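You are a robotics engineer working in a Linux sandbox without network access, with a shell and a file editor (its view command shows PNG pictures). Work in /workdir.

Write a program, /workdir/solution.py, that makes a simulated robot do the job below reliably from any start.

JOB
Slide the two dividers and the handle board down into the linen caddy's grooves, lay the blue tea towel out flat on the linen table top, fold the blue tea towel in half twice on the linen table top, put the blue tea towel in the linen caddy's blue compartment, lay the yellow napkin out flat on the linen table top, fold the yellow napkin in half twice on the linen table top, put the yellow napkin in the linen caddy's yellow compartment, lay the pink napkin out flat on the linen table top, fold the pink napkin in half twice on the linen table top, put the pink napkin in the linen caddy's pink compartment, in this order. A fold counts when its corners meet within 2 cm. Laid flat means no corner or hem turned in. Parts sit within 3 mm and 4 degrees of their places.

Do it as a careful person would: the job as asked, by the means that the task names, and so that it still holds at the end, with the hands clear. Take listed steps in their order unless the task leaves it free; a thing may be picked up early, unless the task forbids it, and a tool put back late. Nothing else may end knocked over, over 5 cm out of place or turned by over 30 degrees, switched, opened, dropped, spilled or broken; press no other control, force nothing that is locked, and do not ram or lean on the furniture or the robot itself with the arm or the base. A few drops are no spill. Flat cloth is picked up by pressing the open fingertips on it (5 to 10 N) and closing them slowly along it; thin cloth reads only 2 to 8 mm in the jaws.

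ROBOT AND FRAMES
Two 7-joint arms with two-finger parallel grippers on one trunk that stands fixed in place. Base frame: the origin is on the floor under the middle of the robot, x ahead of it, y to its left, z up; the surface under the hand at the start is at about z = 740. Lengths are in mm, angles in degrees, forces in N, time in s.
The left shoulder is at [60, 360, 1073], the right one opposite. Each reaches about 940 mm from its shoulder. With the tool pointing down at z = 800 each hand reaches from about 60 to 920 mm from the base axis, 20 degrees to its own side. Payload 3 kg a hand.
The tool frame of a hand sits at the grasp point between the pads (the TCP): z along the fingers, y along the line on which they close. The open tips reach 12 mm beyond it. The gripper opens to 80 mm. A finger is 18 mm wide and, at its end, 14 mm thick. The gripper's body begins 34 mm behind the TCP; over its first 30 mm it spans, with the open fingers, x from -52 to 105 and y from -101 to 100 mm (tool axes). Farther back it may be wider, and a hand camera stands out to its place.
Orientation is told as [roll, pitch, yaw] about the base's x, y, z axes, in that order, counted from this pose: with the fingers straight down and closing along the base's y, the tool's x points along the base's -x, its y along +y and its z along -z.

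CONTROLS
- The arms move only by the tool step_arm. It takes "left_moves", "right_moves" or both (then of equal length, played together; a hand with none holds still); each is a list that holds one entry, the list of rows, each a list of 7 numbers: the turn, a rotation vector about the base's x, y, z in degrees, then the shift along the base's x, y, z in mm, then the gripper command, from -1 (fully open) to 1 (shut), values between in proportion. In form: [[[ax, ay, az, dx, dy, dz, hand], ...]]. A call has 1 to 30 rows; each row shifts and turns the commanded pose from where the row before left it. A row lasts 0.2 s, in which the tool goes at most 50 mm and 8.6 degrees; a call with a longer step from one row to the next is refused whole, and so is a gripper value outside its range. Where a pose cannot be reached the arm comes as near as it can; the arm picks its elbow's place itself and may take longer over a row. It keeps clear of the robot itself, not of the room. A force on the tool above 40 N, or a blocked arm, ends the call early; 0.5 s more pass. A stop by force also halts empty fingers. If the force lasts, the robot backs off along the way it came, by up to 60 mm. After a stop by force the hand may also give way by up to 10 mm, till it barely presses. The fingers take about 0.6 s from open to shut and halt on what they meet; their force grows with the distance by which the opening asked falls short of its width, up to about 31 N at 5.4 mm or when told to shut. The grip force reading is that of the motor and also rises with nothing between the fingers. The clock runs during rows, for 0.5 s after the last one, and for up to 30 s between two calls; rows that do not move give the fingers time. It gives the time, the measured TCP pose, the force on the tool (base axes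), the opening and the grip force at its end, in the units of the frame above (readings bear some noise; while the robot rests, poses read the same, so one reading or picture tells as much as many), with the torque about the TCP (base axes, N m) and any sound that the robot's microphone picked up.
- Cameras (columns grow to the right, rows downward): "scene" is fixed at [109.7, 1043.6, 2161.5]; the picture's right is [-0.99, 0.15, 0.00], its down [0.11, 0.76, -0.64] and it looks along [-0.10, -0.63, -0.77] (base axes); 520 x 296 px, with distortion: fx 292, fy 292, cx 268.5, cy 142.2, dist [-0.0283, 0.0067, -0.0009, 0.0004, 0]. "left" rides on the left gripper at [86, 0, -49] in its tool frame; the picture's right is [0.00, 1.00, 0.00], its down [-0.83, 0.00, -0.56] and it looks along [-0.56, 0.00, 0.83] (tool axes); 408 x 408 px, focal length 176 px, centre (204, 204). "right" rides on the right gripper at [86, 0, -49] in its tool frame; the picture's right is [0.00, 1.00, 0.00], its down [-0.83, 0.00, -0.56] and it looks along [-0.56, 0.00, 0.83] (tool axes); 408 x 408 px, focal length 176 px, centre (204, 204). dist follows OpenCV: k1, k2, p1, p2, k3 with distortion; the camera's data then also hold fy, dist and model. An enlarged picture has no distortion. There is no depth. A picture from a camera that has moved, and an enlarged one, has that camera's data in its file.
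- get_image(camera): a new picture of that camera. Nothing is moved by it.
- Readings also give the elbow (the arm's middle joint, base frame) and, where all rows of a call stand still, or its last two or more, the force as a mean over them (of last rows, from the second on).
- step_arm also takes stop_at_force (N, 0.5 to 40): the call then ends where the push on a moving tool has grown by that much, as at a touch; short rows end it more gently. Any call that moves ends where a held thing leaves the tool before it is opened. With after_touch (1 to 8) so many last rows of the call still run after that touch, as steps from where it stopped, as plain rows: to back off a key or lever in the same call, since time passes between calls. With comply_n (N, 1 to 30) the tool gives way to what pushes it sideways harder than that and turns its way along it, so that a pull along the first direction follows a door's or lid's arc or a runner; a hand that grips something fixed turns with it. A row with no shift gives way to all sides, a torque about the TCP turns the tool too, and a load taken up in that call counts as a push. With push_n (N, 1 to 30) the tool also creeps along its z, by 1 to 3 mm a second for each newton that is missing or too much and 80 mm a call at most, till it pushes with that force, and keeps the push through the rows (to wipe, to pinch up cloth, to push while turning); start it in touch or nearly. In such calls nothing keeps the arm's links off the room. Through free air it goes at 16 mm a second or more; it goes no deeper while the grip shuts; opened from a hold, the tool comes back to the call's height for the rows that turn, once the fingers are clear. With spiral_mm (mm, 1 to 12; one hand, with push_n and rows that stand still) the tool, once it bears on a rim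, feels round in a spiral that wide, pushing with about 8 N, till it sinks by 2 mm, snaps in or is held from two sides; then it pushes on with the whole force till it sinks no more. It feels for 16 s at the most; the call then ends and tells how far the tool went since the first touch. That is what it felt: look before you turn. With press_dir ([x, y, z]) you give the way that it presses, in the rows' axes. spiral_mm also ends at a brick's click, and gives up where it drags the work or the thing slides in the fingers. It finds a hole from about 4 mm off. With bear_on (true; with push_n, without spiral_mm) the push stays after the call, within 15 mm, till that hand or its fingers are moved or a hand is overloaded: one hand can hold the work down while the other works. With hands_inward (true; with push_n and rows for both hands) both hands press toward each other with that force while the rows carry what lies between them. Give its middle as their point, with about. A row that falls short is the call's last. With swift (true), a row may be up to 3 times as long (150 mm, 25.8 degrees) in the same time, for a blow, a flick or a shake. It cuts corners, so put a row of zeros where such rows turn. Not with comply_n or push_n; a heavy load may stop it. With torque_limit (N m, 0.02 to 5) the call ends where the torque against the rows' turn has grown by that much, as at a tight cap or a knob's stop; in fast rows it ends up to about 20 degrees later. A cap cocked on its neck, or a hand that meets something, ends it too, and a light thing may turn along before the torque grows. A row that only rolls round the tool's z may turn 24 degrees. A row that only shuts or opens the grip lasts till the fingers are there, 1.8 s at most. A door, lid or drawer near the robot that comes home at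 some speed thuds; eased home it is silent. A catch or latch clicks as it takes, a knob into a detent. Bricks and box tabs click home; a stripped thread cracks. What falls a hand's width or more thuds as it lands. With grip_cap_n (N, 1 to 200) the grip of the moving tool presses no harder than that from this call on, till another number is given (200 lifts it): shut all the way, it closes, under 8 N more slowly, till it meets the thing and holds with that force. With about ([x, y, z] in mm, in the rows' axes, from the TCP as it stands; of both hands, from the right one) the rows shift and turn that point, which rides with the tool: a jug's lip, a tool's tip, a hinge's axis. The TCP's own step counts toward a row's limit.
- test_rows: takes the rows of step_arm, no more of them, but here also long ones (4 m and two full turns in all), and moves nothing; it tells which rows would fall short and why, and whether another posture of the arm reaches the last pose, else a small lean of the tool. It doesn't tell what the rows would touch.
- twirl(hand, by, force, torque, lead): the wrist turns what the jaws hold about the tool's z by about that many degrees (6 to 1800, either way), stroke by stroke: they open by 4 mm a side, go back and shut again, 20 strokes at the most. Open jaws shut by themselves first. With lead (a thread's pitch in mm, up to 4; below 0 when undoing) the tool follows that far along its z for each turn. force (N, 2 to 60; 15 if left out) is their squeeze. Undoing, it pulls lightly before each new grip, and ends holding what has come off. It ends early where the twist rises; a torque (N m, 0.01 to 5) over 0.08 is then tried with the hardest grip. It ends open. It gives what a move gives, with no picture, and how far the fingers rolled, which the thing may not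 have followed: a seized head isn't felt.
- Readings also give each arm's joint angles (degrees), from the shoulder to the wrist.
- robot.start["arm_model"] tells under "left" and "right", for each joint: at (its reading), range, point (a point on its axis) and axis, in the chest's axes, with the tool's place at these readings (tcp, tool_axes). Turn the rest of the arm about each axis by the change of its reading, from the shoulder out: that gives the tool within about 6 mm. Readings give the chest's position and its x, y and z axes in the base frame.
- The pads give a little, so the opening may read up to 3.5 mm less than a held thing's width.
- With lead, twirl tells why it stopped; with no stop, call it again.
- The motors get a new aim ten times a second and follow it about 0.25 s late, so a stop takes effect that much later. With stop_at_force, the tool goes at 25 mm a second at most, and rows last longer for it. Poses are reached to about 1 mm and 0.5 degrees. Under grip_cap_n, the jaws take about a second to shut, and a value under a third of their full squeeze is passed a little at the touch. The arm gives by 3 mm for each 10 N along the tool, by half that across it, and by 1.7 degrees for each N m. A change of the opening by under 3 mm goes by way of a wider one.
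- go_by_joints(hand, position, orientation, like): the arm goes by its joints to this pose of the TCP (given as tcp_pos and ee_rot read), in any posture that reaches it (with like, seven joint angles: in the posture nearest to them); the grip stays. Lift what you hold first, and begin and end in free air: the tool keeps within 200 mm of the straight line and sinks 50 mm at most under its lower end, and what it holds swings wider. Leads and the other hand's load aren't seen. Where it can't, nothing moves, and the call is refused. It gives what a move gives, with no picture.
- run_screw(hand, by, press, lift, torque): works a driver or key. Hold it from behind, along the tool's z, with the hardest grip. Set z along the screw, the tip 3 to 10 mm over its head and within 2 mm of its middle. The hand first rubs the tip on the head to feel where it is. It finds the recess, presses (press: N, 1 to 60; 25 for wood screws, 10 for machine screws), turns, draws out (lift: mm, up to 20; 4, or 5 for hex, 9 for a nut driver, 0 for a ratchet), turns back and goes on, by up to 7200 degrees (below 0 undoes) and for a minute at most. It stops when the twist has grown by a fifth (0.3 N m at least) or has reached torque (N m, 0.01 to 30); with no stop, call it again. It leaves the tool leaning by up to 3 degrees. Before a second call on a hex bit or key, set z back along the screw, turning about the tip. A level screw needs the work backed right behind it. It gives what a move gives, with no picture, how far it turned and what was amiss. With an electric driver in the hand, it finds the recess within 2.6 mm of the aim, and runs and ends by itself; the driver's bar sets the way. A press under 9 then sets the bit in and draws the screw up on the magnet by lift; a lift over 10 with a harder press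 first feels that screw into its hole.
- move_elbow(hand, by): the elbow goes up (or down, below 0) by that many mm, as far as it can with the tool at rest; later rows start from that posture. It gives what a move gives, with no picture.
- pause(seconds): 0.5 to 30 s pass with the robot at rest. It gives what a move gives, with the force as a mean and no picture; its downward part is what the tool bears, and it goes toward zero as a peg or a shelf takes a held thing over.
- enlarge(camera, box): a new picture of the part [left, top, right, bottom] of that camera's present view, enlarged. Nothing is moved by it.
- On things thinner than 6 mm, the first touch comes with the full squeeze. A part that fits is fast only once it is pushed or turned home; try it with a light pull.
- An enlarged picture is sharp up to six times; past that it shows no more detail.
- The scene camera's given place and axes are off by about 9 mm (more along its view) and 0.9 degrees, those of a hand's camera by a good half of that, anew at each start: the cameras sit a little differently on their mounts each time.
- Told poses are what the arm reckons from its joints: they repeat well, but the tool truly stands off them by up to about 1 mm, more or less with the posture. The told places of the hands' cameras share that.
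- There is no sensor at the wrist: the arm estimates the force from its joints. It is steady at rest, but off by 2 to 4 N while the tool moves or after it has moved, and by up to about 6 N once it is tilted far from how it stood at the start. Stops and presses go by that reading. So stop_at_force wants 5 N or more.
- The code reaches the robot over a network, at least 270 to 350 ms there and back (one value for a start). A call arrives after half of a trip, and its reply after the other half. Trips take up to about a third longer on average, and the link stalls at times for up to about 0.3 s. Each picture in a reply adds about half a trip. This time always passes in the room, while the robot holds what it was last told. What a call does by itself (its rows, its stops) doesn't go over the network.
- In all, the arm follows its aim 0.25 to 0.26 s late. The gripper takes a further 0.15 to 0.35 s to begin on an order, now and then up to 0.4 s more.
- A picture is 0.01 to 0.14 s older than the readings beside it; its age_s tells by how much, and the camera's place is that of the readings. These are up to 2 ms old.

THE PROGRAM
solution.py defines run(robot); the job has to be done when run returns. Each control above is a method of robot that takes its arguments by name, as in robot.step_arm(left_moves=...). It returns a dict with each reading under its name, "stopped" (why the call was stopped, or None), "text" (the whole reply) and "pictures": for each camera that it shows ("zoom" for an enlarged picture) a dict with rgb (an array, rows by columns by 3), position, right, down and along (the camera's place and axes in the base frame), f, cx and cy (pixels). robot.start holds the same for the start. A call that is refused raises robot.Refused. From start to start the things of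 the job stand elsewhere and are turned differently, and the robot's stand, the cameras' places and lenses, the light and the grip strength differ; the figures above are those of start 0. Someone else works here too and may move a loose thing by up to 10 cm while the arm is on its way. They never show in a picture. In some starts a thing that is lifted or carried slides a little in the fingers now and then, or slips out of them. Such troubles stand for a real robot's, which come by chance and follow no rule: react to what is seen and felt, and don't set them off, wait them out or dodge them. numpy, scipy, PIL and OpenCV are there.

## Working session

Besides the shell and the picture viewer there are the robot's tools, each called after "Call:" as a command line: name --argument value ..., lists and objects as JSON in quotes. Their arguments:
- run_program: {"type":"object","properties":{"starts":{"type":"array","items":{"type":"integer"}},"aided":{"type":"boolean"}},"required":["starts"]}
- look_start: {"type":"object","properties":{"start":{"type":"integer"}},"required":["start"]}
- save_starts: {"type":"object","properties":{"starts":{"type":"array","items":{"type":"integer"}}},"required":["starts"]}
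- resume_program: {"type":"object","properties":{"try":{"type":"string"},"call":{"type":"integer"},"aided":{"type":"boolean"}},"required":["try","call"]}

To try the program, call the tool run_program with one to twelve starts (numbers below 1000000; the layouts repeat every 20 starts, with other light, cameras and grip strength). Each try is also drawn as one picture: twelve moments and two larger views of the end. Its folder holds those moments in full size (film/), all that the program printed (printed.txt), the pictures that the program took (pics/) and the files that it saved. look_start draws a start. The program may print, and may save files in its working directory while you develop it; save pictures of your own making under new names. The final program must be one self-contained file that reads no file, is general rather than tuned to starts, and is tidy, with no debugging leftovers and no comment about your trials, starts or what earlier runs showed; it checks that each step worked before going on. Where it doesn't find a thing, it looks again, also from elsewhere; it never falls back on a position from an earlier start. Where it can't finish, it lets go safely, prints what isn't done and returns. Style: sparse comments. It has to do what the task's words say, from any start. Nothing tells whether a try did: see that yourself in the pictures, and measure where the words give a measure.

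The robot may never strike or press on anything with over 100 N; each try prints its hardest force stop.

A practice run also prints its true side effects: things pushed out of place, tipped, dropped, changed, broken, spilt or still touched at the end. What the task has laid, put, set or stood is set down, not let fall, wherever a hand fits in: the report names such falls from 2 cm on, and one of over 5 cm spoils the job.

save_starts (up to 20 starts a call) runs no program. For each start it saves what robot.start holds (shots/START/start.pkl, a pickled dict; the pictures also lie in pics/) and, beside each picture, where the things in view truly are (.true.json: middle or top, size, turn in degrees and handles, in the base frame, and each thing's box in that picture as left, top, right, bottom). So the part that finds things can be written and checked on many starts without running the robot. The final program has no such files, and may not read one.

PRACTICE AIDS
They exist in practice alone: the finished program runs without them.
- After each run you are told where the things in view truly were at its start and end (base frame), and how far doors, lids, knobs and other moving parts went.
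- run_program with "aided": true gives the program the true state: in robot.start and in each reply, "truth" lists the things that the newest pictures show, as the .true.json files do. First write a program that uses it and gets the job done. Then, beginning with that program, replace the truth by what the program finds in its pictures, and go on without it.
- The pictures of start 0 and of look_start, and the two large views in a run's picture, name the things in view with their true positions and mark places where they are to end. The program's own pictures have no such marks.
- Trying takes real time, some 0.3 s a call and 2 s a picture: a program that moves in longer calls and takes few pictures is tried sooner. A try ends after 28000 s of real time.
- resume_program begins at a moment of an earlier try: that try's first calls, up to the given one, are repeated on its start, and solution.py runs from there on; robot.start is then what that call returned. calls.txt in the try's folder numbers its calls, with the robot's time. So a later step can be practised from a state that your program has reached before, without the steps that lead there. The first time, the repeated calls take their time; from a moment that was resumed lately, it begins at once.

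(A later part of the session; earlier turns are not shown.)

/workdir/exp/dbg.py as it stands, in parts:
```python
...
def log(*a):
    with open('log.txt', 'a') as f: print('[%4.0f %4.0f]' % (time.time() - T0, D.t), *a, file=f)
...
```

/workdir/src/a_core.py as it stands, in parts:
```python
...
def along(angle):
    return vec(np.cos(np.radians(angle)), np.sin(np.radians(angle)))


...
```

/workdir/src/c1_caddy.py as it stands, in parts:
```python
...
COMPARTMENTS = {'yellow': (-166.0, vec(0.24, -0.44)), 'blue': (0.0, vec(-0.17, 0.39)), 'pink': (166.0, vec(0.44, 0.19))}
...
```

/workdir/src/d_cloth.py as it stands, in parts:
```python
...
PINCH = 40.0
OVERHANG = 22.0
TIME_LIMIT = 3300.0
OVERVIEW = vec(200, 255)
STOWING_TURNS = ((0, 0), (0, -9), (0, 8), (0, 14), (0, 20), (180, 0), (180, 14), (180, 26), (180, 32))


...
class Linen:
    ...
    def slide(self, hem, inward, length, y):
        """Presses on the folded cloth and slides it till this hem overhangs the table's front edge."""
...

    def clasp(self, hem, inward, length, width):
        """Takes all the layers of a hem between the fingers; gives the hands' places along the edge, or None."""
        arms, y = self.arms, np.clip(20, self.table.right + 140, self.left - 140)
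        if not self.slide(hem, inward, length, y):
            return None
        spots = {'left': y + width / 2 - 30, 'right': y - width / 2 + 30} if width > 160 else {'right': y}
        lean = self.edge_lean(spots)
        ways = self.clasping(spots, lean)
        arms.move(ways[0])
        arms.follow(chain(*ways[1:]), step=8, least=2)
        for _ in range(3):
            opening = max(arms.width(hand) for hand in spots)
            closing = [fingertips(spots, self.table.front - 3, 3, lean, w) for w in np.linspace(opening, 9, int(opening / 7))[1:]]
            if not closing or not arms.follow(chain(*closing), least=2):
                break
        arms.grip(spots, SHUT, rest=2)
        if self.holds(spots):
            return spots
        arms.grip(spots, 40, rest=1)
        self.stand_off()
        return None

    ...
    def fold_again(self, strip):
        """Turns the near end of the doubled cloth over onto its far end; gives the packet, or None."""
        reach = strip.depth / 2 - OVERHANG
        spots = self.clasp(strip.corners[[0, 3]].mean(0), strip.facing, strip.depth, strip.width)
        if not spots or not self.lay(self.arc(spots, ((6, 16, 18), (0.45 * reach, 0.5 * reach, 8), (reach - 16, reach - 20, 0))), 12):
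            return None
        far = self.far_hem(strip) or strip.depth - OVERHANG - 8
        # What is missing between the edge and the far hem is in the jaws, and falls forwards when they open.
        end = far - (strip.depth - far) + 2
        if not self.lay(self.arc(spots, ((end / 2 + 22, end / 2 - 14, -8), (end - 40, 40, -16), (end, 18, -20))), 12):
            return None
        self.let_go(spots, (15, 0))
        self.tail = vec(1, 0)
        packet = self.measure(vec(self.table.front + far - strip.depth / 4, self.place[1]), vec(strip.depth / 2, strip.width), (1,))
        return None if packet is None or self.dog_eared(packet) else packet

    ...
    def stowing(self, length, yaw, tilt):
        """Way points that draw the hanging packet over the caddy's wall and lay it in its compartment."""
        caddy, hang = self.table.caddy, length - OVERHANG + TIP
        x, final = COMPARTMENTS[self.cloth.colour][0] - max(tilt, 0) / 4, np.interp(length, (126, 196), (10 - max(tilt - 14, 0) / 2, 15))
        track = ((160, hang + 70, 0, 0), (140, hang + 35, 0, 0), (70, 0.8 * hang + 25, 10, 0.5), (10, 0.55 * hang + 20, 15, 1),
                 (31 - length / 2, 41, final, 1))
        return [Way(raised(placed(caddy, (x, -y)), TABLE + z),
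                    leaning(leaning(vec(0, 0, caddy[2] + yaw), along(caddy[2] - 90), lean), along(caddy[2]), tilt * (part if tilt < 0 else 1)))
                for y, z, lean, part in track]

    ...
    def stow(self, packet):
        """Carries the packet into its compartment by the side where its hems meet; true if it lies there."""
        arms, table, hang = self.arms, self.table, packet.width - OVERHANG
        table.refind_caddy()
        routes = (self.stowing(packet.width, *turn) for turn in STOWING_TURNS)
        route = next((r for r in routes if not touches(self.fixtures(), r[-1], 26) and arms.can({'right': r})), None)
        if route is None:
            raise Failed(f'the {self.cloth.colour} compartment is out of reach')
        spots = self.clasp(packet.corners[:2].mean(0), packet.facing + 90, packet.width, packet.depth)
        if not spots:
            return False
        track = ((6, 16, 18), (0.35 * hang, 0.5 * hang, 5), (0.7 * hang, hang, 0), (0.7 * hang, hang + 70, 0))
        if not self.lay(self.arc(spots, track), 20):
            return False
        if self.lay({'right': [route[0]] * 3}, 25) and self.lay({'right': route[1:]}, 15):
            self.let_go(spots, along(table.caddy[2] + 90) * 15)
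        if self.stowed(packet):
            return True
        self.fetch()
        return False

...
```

```bash
cd /workdir; cat src/a_core.py; cat exp/dbg.py; nproc
```

```text
"""Fit the linen caddy's boards, then lay out, fold and stow the three cloths."""
from collections import namedtuple
from itertools import islice, product

import cv2
import numpy as np
from scipy.optimize import least_squares
from scipy.spatial.transform import Rotation

TABLE = 740.0
TIP = 12.0
DOWN = TABLE + TIP + 2
CLEAR = TABLE + 120
HANDS = ('left', 'right')
SIDE = {'left': 1, 'right': -1}
OTHER = {'left': 'right', 'right': 'left'}
CAMERA_AT = np.array([86.0, 0.0, -49.0])
CAMERA_AXES = np.array([[0, 1, 0], [-0.827, 0, -0.562], [-0.562, 0, 0.827]]).T
SHUT = 0.0
SQUARE_ON = {h: np.array([0.0, 0.0, -90 * SIDE[h]]) for h in HANDS}

# A way point: position, (roll, pitch, yaw) and opening; None keeps the last value.
Way = namedtuple('Way', 'at turn opening', defaults=(None, None, None))


class Failed(Exception):
    """A step could not be done."""


def vec(*values):
    return np.array(values, float)


def norm(v):
    return float(np.linalg.norm(v))


def unit(v):
    return np.asarray(v, float) / max(norm(v), 1e-9)


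def heading(v):
    return float(np.degrees(np.arctan2(v[1], v[0])))


def along(angle):
    return vec(np.cos(np.radians(angle)), np.sin(np.radians(angle)))


def wrap(angle, middle=0.0, period=360.0):
    return middle + (angle - middle + period / 2) % period - period / 2


def tool_axes(turn):
    return Rotation.from_euler('xyz', turn, degrees=True).as_matrix() @ np.diag([-1.0, 1.0, -1.0])


def closing_along(hand, angle):
    """The upright orientation, camera outboard, whose fingers close along this heading."""
    return vec(0, 0, wrap(angle + 90, -80 * SIDE[hand], 180))


def leaning(turn, towards, angle):
    """This orientation with the fingers tipped towards a level direction."""
    tip = Rotation.from_rotvec(np.cross((0, 0, -1), (*towards[:2], 0)) * angle, degrees=True)
    roll, pitch, yaw = (tip * Rotation.from_euler('xyz', turn, degrees=True)).as_euler('xyz', degrees=True)
    return vec(roll, pitch, wrap(yaw, turn[2]))


def across(v):
    return vec(-v[1], v[0])


class Arms:
    """Moves the two hands through way points and keeps their latest readings."""

    def __init__(self, robot):
        self.robot = robot
        self.now = dict(robot.start)
        self.opening = {h: self.width(h) if self.width(h) > 10 else SHUT for h in HANDS}

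    def at(self, hand):
        return np.array(self.now[hand + '_tcp_pos'], float)

    def turn(self, hand):
        roll, pitch, yaw = self.now[hand + '_ee_rot']
        return vec(roll, pitch, wrap(yaw, -60 * SIDE[hand]))

    def force(self, hand):
        return np.array(self.now[hand + '_force'], float)

    def width(self, hand):
        return float(self.now[hand + '_gripper_width'])

    def rows(self, ways, step, least, swing=7.5):
        pose = {h: (self.at(h), self.turn(h)) for h in ways}
        opening = dict(self.opening)
        rows = {h: [] for h in ways}
        for points in zip(*ways.values()):
            legs, count = {}, least
            for hand, point in zip(ways, points):
                at, turn = pose[hand]
                to = at if point.at is None else np.array(point.at, float)
                to_turn = turn if point.turn is None else np.array(point.turn, float)
                if point.opening is not None:
                    opening[hand] = point.opening
                legs[hand] = (to - at, turn, to_turn - turn)
                pose[hand] = (to, to_turn)
                count = max(count, norm(to - at) / step, norm(to_turn - turn) / swing)
            count = int(np.ceil(count))
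            for hand, (shift, turn, change) in legs.items():
                for i in range(count):
                    a, b = (tool_axes(turn + change * k / count) for k in (i, i + 1))
                    spin = Rotation.from_matrix(b @ a.T).as_rotvec(degrees=True)
                    grip = np.clip(1 - opening[hand] / 40, -1, 1)
                    rows[hand].append([float(v) for v in (*spin, *(shift / count), grip)])
        return rows, opening

    def follow(self, ways, step=45.0, least=1, rest=0, **options):
        """Runs the way points; gives why the move ended early or fell short, else None."""
        rows, self.opening = self.rows(ways, step, least)
        for hand in rows:
            rows[hand] += [[0.0] * 6 + rows[hand][-1][6:]] * rest
        trouble = None
        for i in range(0, len(rows[hand]), 30):
            moves = {h + '_moves': [rows[h][i:i + 30]] for h in rows}
            reply = self.robot.step_arm(**moves, **options)
            self.now.update(reply)
            if reply['stopped']:
                return reply['stopped']
            if 'out of reach' in reply['text']:
                trouble = 'out of reach'
        return trouble

    def can(self, ways, step=1e6, swing=30.0):
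        rows, _ = self.rows(ways, step, 1, swing)
        return 'fall short' not in self.robot.test_rows(**{h + '_moves': [rows[h][:30]] for h in rows})['text']

    def move(self, ways, **options):
        return self.follow({h: [way] for h, way in ways.items()}, **options)

    def rise(self, height=CLEAR):
        low = [h for h in HANDS if self.at(h)[2] < height - 10]
        if low:
            self.move({h: Way((*self.at(h)[:2], height)) for h in low})

    def make_room(self, hand, y):
        """The way point that keeps this hand out of the way of the other one at y."""
        aside = SIDE[hand] * max(330, SIDE[hand] * y + 420)
        if SIDE[hand] * (self.at(hand)[1] - aside) > -10 and self.at(hand)[2] > 1000:
            return Way()
        return Way((420, aside, 1080), SQUARE_ON[hand], 80)

    def travel(self, ways):
        """Moves through free air; a hand without a way point makes room."""
        self.rise()
        hand, way = next(iter(ways.items()))
        return self.move({OTHER[hand]: self.make_room(OTHER[hand], way.at[1]), **ways})

    def off(self, hand, way):
        """How far the hand is from a way point, a degree counting as 2 mm."""
        twist = Rotation.from_matrix(tool_axes(way.turn) @ tool_axes(self.turn(hand)).T).magnitude()
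        return norm(way.at - self.at(hand)) + 2 * np.degrees(twist)

    def unwind(self, hand):
        """Takes an empty hand's arm back to the posture it began in."""
        start = self.robot.start
        self.rise(TABLE + 300)
        try:
            self.now.update(self.robot.go_by_joints(hand=hand, position=start[hand + '_tcp_pos'],
                                                    orientation=start[hand + '_ee_rot'], like=start[hand + '_joint angles']))
        except self.robot.Refused:
            pass

    def poise(self, hand, flare=70.0):
        """Swings the elbow of an empty hand outwards, where it is out of the other arm's way."""
        model, at, turn = self.robot.start['arm_model'][hand], self.at(hand), self.turn(hand)
        chest, shoulder = np.array(self.now['chest position']), np.array(model['point'][0])
        outward = raised(across(unit((at - chest - shoulder)[:2])), 0) * SIDE[hand]
        if abs((self.now[hand + '_elbow'] - chest - shoulder) @ outward - flare) < 45:
            return

        def misfit(angles):
            points = np.array([model['point'][3], model['tcp']], float)
            axes = np.array(model['tool_axes']).T
            for k in range(6, -1, -1):
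                spin = Rotation.from_rotvec(np.multiply(model['axis'][k], angles[k] - model['at'][k]), degrees=True)
                moved = slice(int(k > 2), None)
                points[moved] = spin.apply(points[moved] - model['point'][k]) + model['point'][k]
                axes = spin.as_matrix() @ axes
            return np.r_[points[1] + chest - at, 100 * (axes - tool_axes(turn)).ravel(),
                         0.3 * ((points[0] - shoulder) @ outward - flare), 0.02 * angles[[2, 4]]]

        low, high = np.transpose(model['range'])
        guess = np.clip(np.add(model['at'], [0] * 6 + [SIDE[hand] * turn[2]]), low + 6, high - 6)
        like = least_squares(misfit, guess, bounds=(low + 5, high - 5)).x
        try:
            self.now.update(self.robot.go_by_joints(hand=hand, position=at.tolist(), like=like.tolist(),
                                                    orientation=self.now[hand + '_ee_rot']))
        except self.robot.Refused:
            pass

    def settle(self, hand, way, within):
        """Repeats a move till the hand is this near to it."""
        for _ in range(6):
            if self.off(hand, way) < within:
                return
            self.move({hand: way})

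    def shift(self, hands, by, **options):
        return self.move({h: Way(self.at(h) + by) for h in hands}, **options)

    def grip(self, hands, opening, **options):
        return self.move({h: Way(opening=opening) for h in hands}, **options)

    def release(self):
        """Sets down whatever the hands hold and takes them clear."""
        holding = [h for h in HANDS if self.opening[h] == SHUT and self.width(h) > 0.8]
        if holding:
            self.move({h: Way((*self.at(h)[:2], DOWN)) for h in holding}, step=5, stop_at_force=6)
        self.grip(HANDS, 50)
        self.rise(TABLE + 250)

    def press(self, hands, force):
        for _ in range(3):
            self.move({h: Way() for h in hands}, least=4, push_n=force)
            if all(self.force(h)[2] > force - 2.5 for h in hands):
                return


import time, pickle
np.set_printoptions(precision=1, suppress=True, linewidth=200)
T0 = time.time()
class D: n = 0; truth = None; t = 0; tag = 'pic'; now = {}
def log(*a):
    with open('log.txt', 'a') as f: print('[%4.0f %4.0f]' % (time.time() - T0, D.t), *a, file=f)
def things(name, truth=None): return [t for t in (truth or D.truth or []) if t['name'] == name]
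def cs(name):
    t = things(name)
    if not t: return None
    C = np.array(t[0]['own_corners'])
    return f"{C.astype(int).tolist()} o={t[0]['lies_open']} top={t[0]['top_z']:.0f}".replace(', ', ',')
def sides(name):
    t = things(name)
    if not t: return None
    C = np.array(t[0]['own_corners']); return np.linalg.norm(C - np.roll(C, -1, 0), axis=1).astype(int).tolist()
class Spy:
    def __init__(s, robot):
        s.robot = robot; s.start = robot.start; s.Refused = robot.Refused; D.truth = robot.start.get('truth'); D.now = dict(robot.start)
    def __getattr__(s, name):
        def call(**k):
            r = getattr(s.robot, name)(**k)
            if r.get('truth'): D.truth = r['truth']
            if 'time_s' in r and 'left_tcp_pos' in r: D.t = r['time_s']; D.now.update(r)
            if name != 'test_rows':
                if r.get('stopped') and 'stop_at_force' not in k: log('STOP', r['stopped'][:90], list(k), [(D.now[h + '_tcp_pos'], D.now[h + '_force']) for h in HANDS] if 'limit' in r['stopped'] else '')
                for l in r['text'].split('\n'):
                    if 'out of reach' in l: log('REACH', l[:5], l[l.find('('):][:130], D.now[l.split()[0] + '_tcp_pos'])
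            for cam, p in (r.get('pictures') or {}).items():
                D.n += 1; n = 'p%03d_%s' % (D.n, D.tag)
                pickle.dump({**p, 'truth': r.get('truth'), 'hand': k.get('camera'), 'state': {a: v for a, v in D.now.items() if a not in ('pictures', 'text', 'truth', 'arm_model')}}, open(n + '.pkl', 'wb'))
            return r
        return call
def draw(plan, sh, name=None, marks=(), text=''):
    im = np.clip(plan.rgb * 1.2, 0, 255).astype(np.uint8)[..., ::-1].copy()
    P = lambda p: tuple(int(round(v)) for v in (np.array(p[:2]) - plan.low)[::-1])
    if sh is not None:
        for c in sh.corners:
            if c.quality > .15:
                cv2.circle(im, P(c.at), 3, (0, 0, 255), -1); cv2.putText(im, '%d' % min(9, c.quality * 10), P(c.at - c.inward * 16), 0, .6, (255, 255, 255), 2)
    for t in things(name):
        for c in t['own_corners']: cv2.drawMarker(im, P(c), (255, 255, 0), cv2.MARKER_TILTED_CROSS, 12, 2)
    for m in marks: cv2.circle(im, P(m), 11, (0, 255, 0), 2)
    cv2.putText(im, text, (4, 22), 0, .7, (255, 255, 255), 2)
    cv2.imwrite('v%03d.png' % D.n, im)
LAY = [[809.0, -18.0], [721.0, -40.0], [761.0, -163.0], [770.0, -61.0], [771.0, -183.0], [824.0, -4.0], [770.0, -195.0], [811.0, -50.0], [787.0, -100.0], [671.0, 31.0], [865.0, -122.0], [824.0, -167.0], [809.0, -129.0], [785.0, 75.0], [813.0, -46.0], [720.0, -61.0], [817.0, -20.0], [832.0, -146.0], [768.0, 90.0], [771.0, -191.0]]
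def layout(robot):
    c = things('caddy handle board', robot.start['truth'])[0]['centre'][:2]
    return int(np.argmin(np.linalg.norm(np.array(LAY) - c, axis=1)))
NAMES = ['blue tea towel', 'yellow napkin', 'pink napkin']
def hook(cls, name, after=None, before=None):
    f = getattr(cls, name)
    def g(self, *a, **k):
        if before: before(self, *a)
        r = f(self, *a, **k)
        if after:
            o = after(self, r, *a)
            if o is not None: return o
        return r
    setattr(cls, name, g)
def tag(t):
    def f(*a): D.tag = t
    return f
def boards(): return [(t['centre'], t['yaw'], t['tilt']) for t in D.truth or [] if 'board' in t['name'] or 'div' in t['name']]
2
```

```bash
cd /workdir; ls runs | tail -13; ls runs/071_start286 | head -20; for s in 286 291 289 281 292 299; do f=$(ls runs/071_start$s/log.txt runs/071_start$s/*/log.txt 2>/dev/null | head -1); echo $s $(awk -F'[][]' '{split($2,a," "); if (a[2]>=n) {printf "%d:%d ", a[2], a[1]; n+=250}} END {printf "%d:%d", a[2], a[1]}' $f); done; grep -n "^BOARDS\|^CADDY\|^COMPART\|^FLOOR\|^PATCH\|^HOLDER" -A2 src/c*.py | head -40; grep -n "def touches" -A22 src/*.py; grep -n "def obstacles" -A18 src/c2_boards.py
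```

```text
070_start278
071_start281
071_start285
071_start286
071_start288
071_start289
071_start290
071_start291
071_start292
071_start294
071_start296
071_start298
071_start299
cal.pkl
calls.txt
film
film.png
log.txt
p001_pic.pkl
p002_pic.pkl
p003_pic.pkl
p004_pic.pkl
p005_pic.pkl
p006_find.pkl
p007_find.pkl
p008_find.pkl
p009_find.pkl
p010_find.pkl
p011_find.pkl
p012_find.pkl
p013_find.pkl
p014_find.pkl
p015_find.pkl
286 0:0 252:429 516:1220 752:1970 1002:2981 1255:3938 1505:4873 1772:5441 2004:6216 2260:7106 2275:7140
291 0:0 261:447 512:1018 754:1493 1003:2311 1266:3193 1509:3916 1755:4691 2015:5525 2260:6469 2292:6560
289 0:0 269:420 511:1008 756:1510 1003:2166 1253:2777 1508:3704 1752:4672 2012:5423 2268:6341 2293:6435
281 0:0 300:510 516:1087 752:1630 1010:2580 1252:3367 1510:4389 1752:5126 2013:5815 2256:6521 2256:6521
292 0:0 250:436 510:1121 756:1682 1009:2413 1262:3353 1511:4238 1755:4986 1846:5326
299 0:0 254:404 511:1049 755:1714 1000:2413 1267:3338 1507:4054 1714:4796
src/c1_caddy.py:3:FLOOR = TABLE + 8
src/c1_caddy.py-4-RIM = TABLE + 48
src/c1_caddy.py:5:CADDY = vec(262, 125)
src/c1_caddy.py:6:PATCH = vec(50, 85)
src/c1_caddy.py-7-GREEN = vec(-0.31, 0.15)
src/c1_caddy.py-8-MOUNT_DOUBT = vec(4, 4, 8, 0.6, 0.6, 0.6)
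--
src/c1_caddy.py:10:COMPARTMENTS = {'yellow': (-166.0, vec(0.24, -0.44)), 'blue': (0.0, vec(-0.17, 0.39)), 'pink': (166.0, vec(0.44, 0.19))}
src/c1_caddy.py-11-# The gripper's body, back, camera and wrist: their span in the tool's x, half width and end in z.
src/c1_caddy.py-12-HAND_PARTS = ((-24, 24, 101, -34), (-52, 0, 18, -34), (0, 105, 18, -40), (-70, 105, 101, -100))
--
src/c2_boards.py:5:BOARDS = (Board('near divider', -83.0, 40.0), Board('far divider', 83.0, 40.0), Board('handle board', -249.0, 70.0))
src/c2_boards.py-6-HALF_BOARD = 119.5
src/c2_boards.py-7-WAIST = 20.0
--
src/c2_boards.py:10:HOLDER = vec(55, 70)
src/c2_boards.py:11:HOLDER_TOP = TABLE + 17
src/c2_boards.py-12-OFF_CENTRE = 45.0
src/c2_boards.py-13-CARRY = TABLE + 75
src/c1_caddy.py:32:def touches(points, way, opening, margin=4.0):
src/c1_caddy.py-33-    """True if the hand would touch the table or one of these points on its way in to this way point."""
src/c1_caddy.py-34-    axes = tool_axes(way.turn)
src/c1_caddy.py-35-    x, y, z = ((points - way.at) @ axes).T
src/c1_caddy.py-36-    hit = (np.abs(x) < 9 + margin) & (np.abs(y) < opening / 2 + 18 + margin - 0.3 * z) & (z < TIP + margin / 2)
src/c1_caddy.py-37-    for first, last, half, depth in HAND_PARTS:
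src/c1_caddy.py-38-        hit |= (x > first - margin) & (x < last + margin) & (np.abs(y) < half + margin) & (z < margin + depth)
src/c1_caddy.py-39-        hit |= min((way.at + axes @ (a, b, depth))[2] for a in (first, last) for b in (-half, half)) < TABLE + margin
src/c1_caddy.py-40-    return bool(hit.any())
src/c1_caddy.py-41-
src/c1_caddy.py-42-
src/c1_caddy.py-43-def spot_caddy(view):
src/c1_caddy.py-44-    """The caddy's rough pose from its three patches, or None."""
src/c1_caddy.py-45-    plan = Plan(view, (100, -800), (1200, 400), FLOOR, 4)
src/c1_caddy.py-46-    tint = np.where(plan.seen[..., None], cv2.blur(chroma(plan.rgb), (7, 7)), np.nan)
src/c1_caddy.py-47-    best, pose = 0.45, None
src/c1_caddy.py-48-    for angle in range(-30, 31, 4):
src/c1_caddy.py-49-        def seen_at(*point):
src/c1_caddy.py-50-            return np.roll(tint, -np.rint(placed(vec(0, 0, angle), point) / 4).astype(int), (0, 1))
src/c1_caddy.py-51-
src/c1_caddy.py-52-        shares = []
src/c1_caddy.py-53-        for place, contrast in COMPARTMENTS.values():
src/c1_caddy.py-54-            for x, y in SQUARE:
235:    def obstacles(self):
236-        seated = [board_edges(board, upright(self.groove(board), FLOOR)) for board in self.seated]
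237-        return np.concatenate([self.table.fixtures(), *seated, *self.waiting])
238-
239-    def groove(self, board):
240-        return vec(*placed(self.table.caddy, (board.groove, 0)), self.table.caddy[2] + 90)
241-
242-    def bench(self):
243-        return vec(max(self.table.front + 145, 404), self.table.right + 120, 0)
244-
245-    def holds(self, hand, least=2, most=12):
246-        return least < self.arms.width(hand) < most
247-
248-    def reaches(self, hand, stops):
249-        """Clears the other hand away if this one can go through these way points."""
250-        other = OTHER[hand]
251-        aside = self.arms.make_room(other, SIDE[other] * max(SIDE[other] * stop.at[1] for stop in stops))
252-        if not self.arms.can({hand: stops, other: [aside] * len(stops)}):
253-            return False
```

```bash
cd /workdir; cp -r src src_bak14; python3 - <<'E'
p='src/d_cloth.py'; s=open(p).read()
def rep(a,b):
    global s
    assert s.count(a)==1,(a,s.count(a)); s=s.replace(a,b)
rep("OVERHANG = 22.0\n","OVERHANG = 22.0\n# One hand takes a hem this far from its middle, towards the loose corners, which would otherwise splay.\nFOLDING_OFFSET = 20.0\nSTOWING_OFFSET = 30.0\n")
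rep("STOWING_TURNS = ((0, 0), (0, -9), (0, 8),","STOWING_TURNS = ((0, 0), (0, -9), (0, -13), (0, 8),")
rep('''    def clasp(self, hem, inward, length, width):''','''    def clasp(self, hem, inward, length, width, offset):''')
rep('''        if not self.slide(hem, inward, length, y):
            return None
        spots = {'left': y + width / 2 - 30, 'right': y - width / 2 + 30} if width > 160 else {'right': y}
''','''        spots = {'left': y + width / 2 - 30, 'right': y - width / 2 + 30} if width > 160 else {'right': y}
        if not self.slide(hem, inward, length, y + offset * (len(spots) == 1)):
            return None
''')
rep("strip.facing, strip.depth, strip.width)","strip.facing, strip.depth, strip.width, FOLDING_OFFSET)")
rep("packet.facing + 90, packet.width, packet.depth)","packet.facing + 90, packet.width, packet.depth, STOWING_OFFSET)")
rep('''        x, final = COMPARTMENTS[self.cloth.colour][0] - max(tilt, 0) / 4, np.interp(length, (126, 196), (10 - max(tilt - 14, 0) / 2, 15))
''','''        x = COMPARTMENTS[self.cloth.colour][0] - STOWING_OFFSET * along(yaw)[0] - max(tilt, 0) / 4
        final = np.interp(length, (126, 196), (10 - max(tilt - 14, 0) / 2, 15))
''')
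open(p,'w').write(s)
E
for s in 281 285 286 288 289 290 291 292 294 296 298 299; do echo -n "$s: "; grep -h "route\|STOW\| clasp " runs/071_start$s/log.txt | awk '/route/{r=$(NF-1)","$NF} /STOW/{printf "%s  ", r}'; echo; done
grep -h "under\| top \| low \|STOW" runs/071_start29[02]/log.txt | cut -c1-190 | head -24
python3 - <<'E'
import glob,re
for f in sorted(glob.glob('/workdir/runs/071_start*/log.txt')):
    out=[];t0=None
    for l in open(f):
        m=re.match(r'\[\s*(\d+)\s+(\d+)\] (.*)',l)
        if not m: continue
        t=int(m[2]); x=m[3]
        if x.startswith('LANE'): t0=t; out.append('| '+x.split()[1][0])
        if x.startswith('FLAT'): out.append('f%d'%(t-t0))
        if x.startswith('STOW'): out.append('s%d'%(t-t0))
    print(f[-11:-8],' '.join(out))
E
```

```text
281: 0,0  
285: 0,0  0,-9  0,0  
286: 0,0  0,-9  
288: 0,0  0,-9  0,0  
289: 0,0  0,-9  
290: 0,0  0,-9  0,14  
291: 0,0  0,-9  
292: 0,0  0,-9  0,8  
294: 0,0  0,-9  0,0  
296: 0,0  0,-9  0,0  
298: 0,0  0,-9  0,0  
299: 0,0  0,-9  0,0  
[1477  750]   top 4.2 [14, 8, 8, 20, 16, 15] [[15, -64, 262], [2, -69, 264], [-1, -62, 262], [-3, -57, 256]]
[1505  758]   under 59 [11, 10, 8, 21, 15, 17] [[-65, -17, 261], [-70, -7, 262], [-62, -2, 260], [-57, 1, 255]]
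[1571  773]   low 4.2 [14, 7, 8, 17, 13, 14] [[-66, 0, 49], [-69, 12, 43], [-62, 11, 43], [-56, 9, 38]]
[1589  781] STOW True out 0 -3 0 [8, 8, 5, 12, 8, 13] [[-66, 93, 18], [-70, 95, 11], [-62, 95, 11], [-58, 92, 9]]
[2632 1113]   top 3.1 [68, 48, 3, 27, 26, 49] [[9, -63, 203], [-46, -26, 188], [-16, -62, 196], [-16, -64, 194]]
[2677 1120]   under 75 [69, 49, 2, 25, 25, 50] [[-65, -9, 202], [-26, 46, 188], [-63, 15, 195], [-65, 15, 194]]
[2766 1134]   low 3.1 [70, 60, 4, 15, 16, 64] [[-61, 0, 66], [-23, 14, 9], [-62, 11, 55], [-65, 11, 57]]
[2795 1143] STOW True out 0 2 2 [37, 33, 7, 7, 12, 38] [[-62, 67, 23], [-31, 53, 9], [-62, 63, 12], [-66, 66, 17]]
[4061 1533]   top 3.4 [26, 4, 7, 23, 26, 7] [[-6, -65, 190], [16, -54, 198], [18, -58, 199], [16, -57, 192]]
[4122 1540]   under 92 [21, 4, 9, 17, 22, 6] [[-64, 0, 189], [-54, -17, 197], [-56, -17, 201], [-56, -15, 192]]
[4235 1555]   low 3.4 [26, 8, 11, 16, 25, 10] [[-60, 16, 25], [-58, -6, 39], [-62, -1, 43], [-59, 2, 33]]
[4267 1564] STOW True out 0 -12 2 [8, 3, 5, 5, 8, 4] [[-63, 58, 9], [-60, 60, 16], [-63, 61, 16], [-62, 57, 14]]
[2703 1104]   top 4.3 [12, 32, 6, 19, 22, 29] [[1, -56, 265], [-8, -54, 257], [23, -58, 265], [19, -62, 263]]
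[2761 1112]   under 56 [9, 30, 7, 24, 27, 26] [[-55, 4, 266], [-53, 5, 257], [-59, -23, 265], [-64, -18, 263]]
[2874 1126]   low 4.3 [8, 23, 16, 11, 18, 15] [[-55, 7, 49], [-52, 8, 42], [-62, -9, 53], [-66, 6, 48]]
[2903 1135] STOW True out 0 -3 -3 [2, 14, 12, 10, 13, 11] [[-57, 97, 10], [-56, 95, 9], [-64, 92, 20], [-67, 94, 9]]
[4088 1490]   top 3.1 [25, 11, 17, 4, 15, 26] [[18, -56, 196], [-6, -50, 193], [4, -52, 198], [18, -60, 195]]
[4135 1497]   under 74 [25, 12, 18, 4, 16, 27] [[-59, -15, 195], [-49, 8, 191], [-53, -1, 198], [-63, -15, 194]]
[4238 1511]   low 3.1 [15, 7, 14, 5, 11, 18] [[-58, -6, 61], [-48, 2, 54], [-51, 2, 60], [-63, -6, 59]]
[4264 1519] STOW True out 0 0 3 [14, 4, 14, 5, 10, 18] [[-60, 67, 12], [-48, 73, 9], [-52, 72, 10], [-65, 67, 11]]
[5050 1772]   top 3.1 [35, 12, 13, 31, 37, 17] [[-14, -56, 189], [19, -47, 196], [22, -59, 197], [16, -60, 185]]
[5085 1780]   under 89 [41, 12, 22, 29, 46, 23] [[-48, 25, 189], [-47, -16, 195], [-58, -19, 199], [-62, 0, 188]]
[5174 1796]   low 3.1 [26, 13, 12, 15, 26, 18] [[-53, 18, 32], [-52, -3, 47], [-64, 1, 48], [-63, 8, 38]]
[5199 1804] STOW True out 0 1 0 [8, 15, 1, 8, 9, 14] [[-55, 60, 9], [-50, 54, 12], [-64, 59, 9], [-63, 58, 9]]
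281 | b f276 s458 | y f412
285 | b f220 s383 | y f316 s467 | p f383 s541
286 | b f1528 s1693 | y f167 s329 | p
288 | b f218 s385 | y f245 s403 | p f276 s447
289 | b f968 f1235 s1416 | y f275 s433 | p
290 | b f168 s342 | y f191 s358 | p f244 s418
291 | b f366 s534 | y f758 s919 | p
292 | b f381 f710 s882 | y f222 s381 | p f116 s282
294 | b f139 s310 | y f544 s704 | p f453 s614
296 | b f141 s311 | y f218 s379 | p f598 s761
298 | b f147 s319 | y f395 s551 | p f268 s429
299 | b f221 s399 | y f216 s375 | p f470 s636
```

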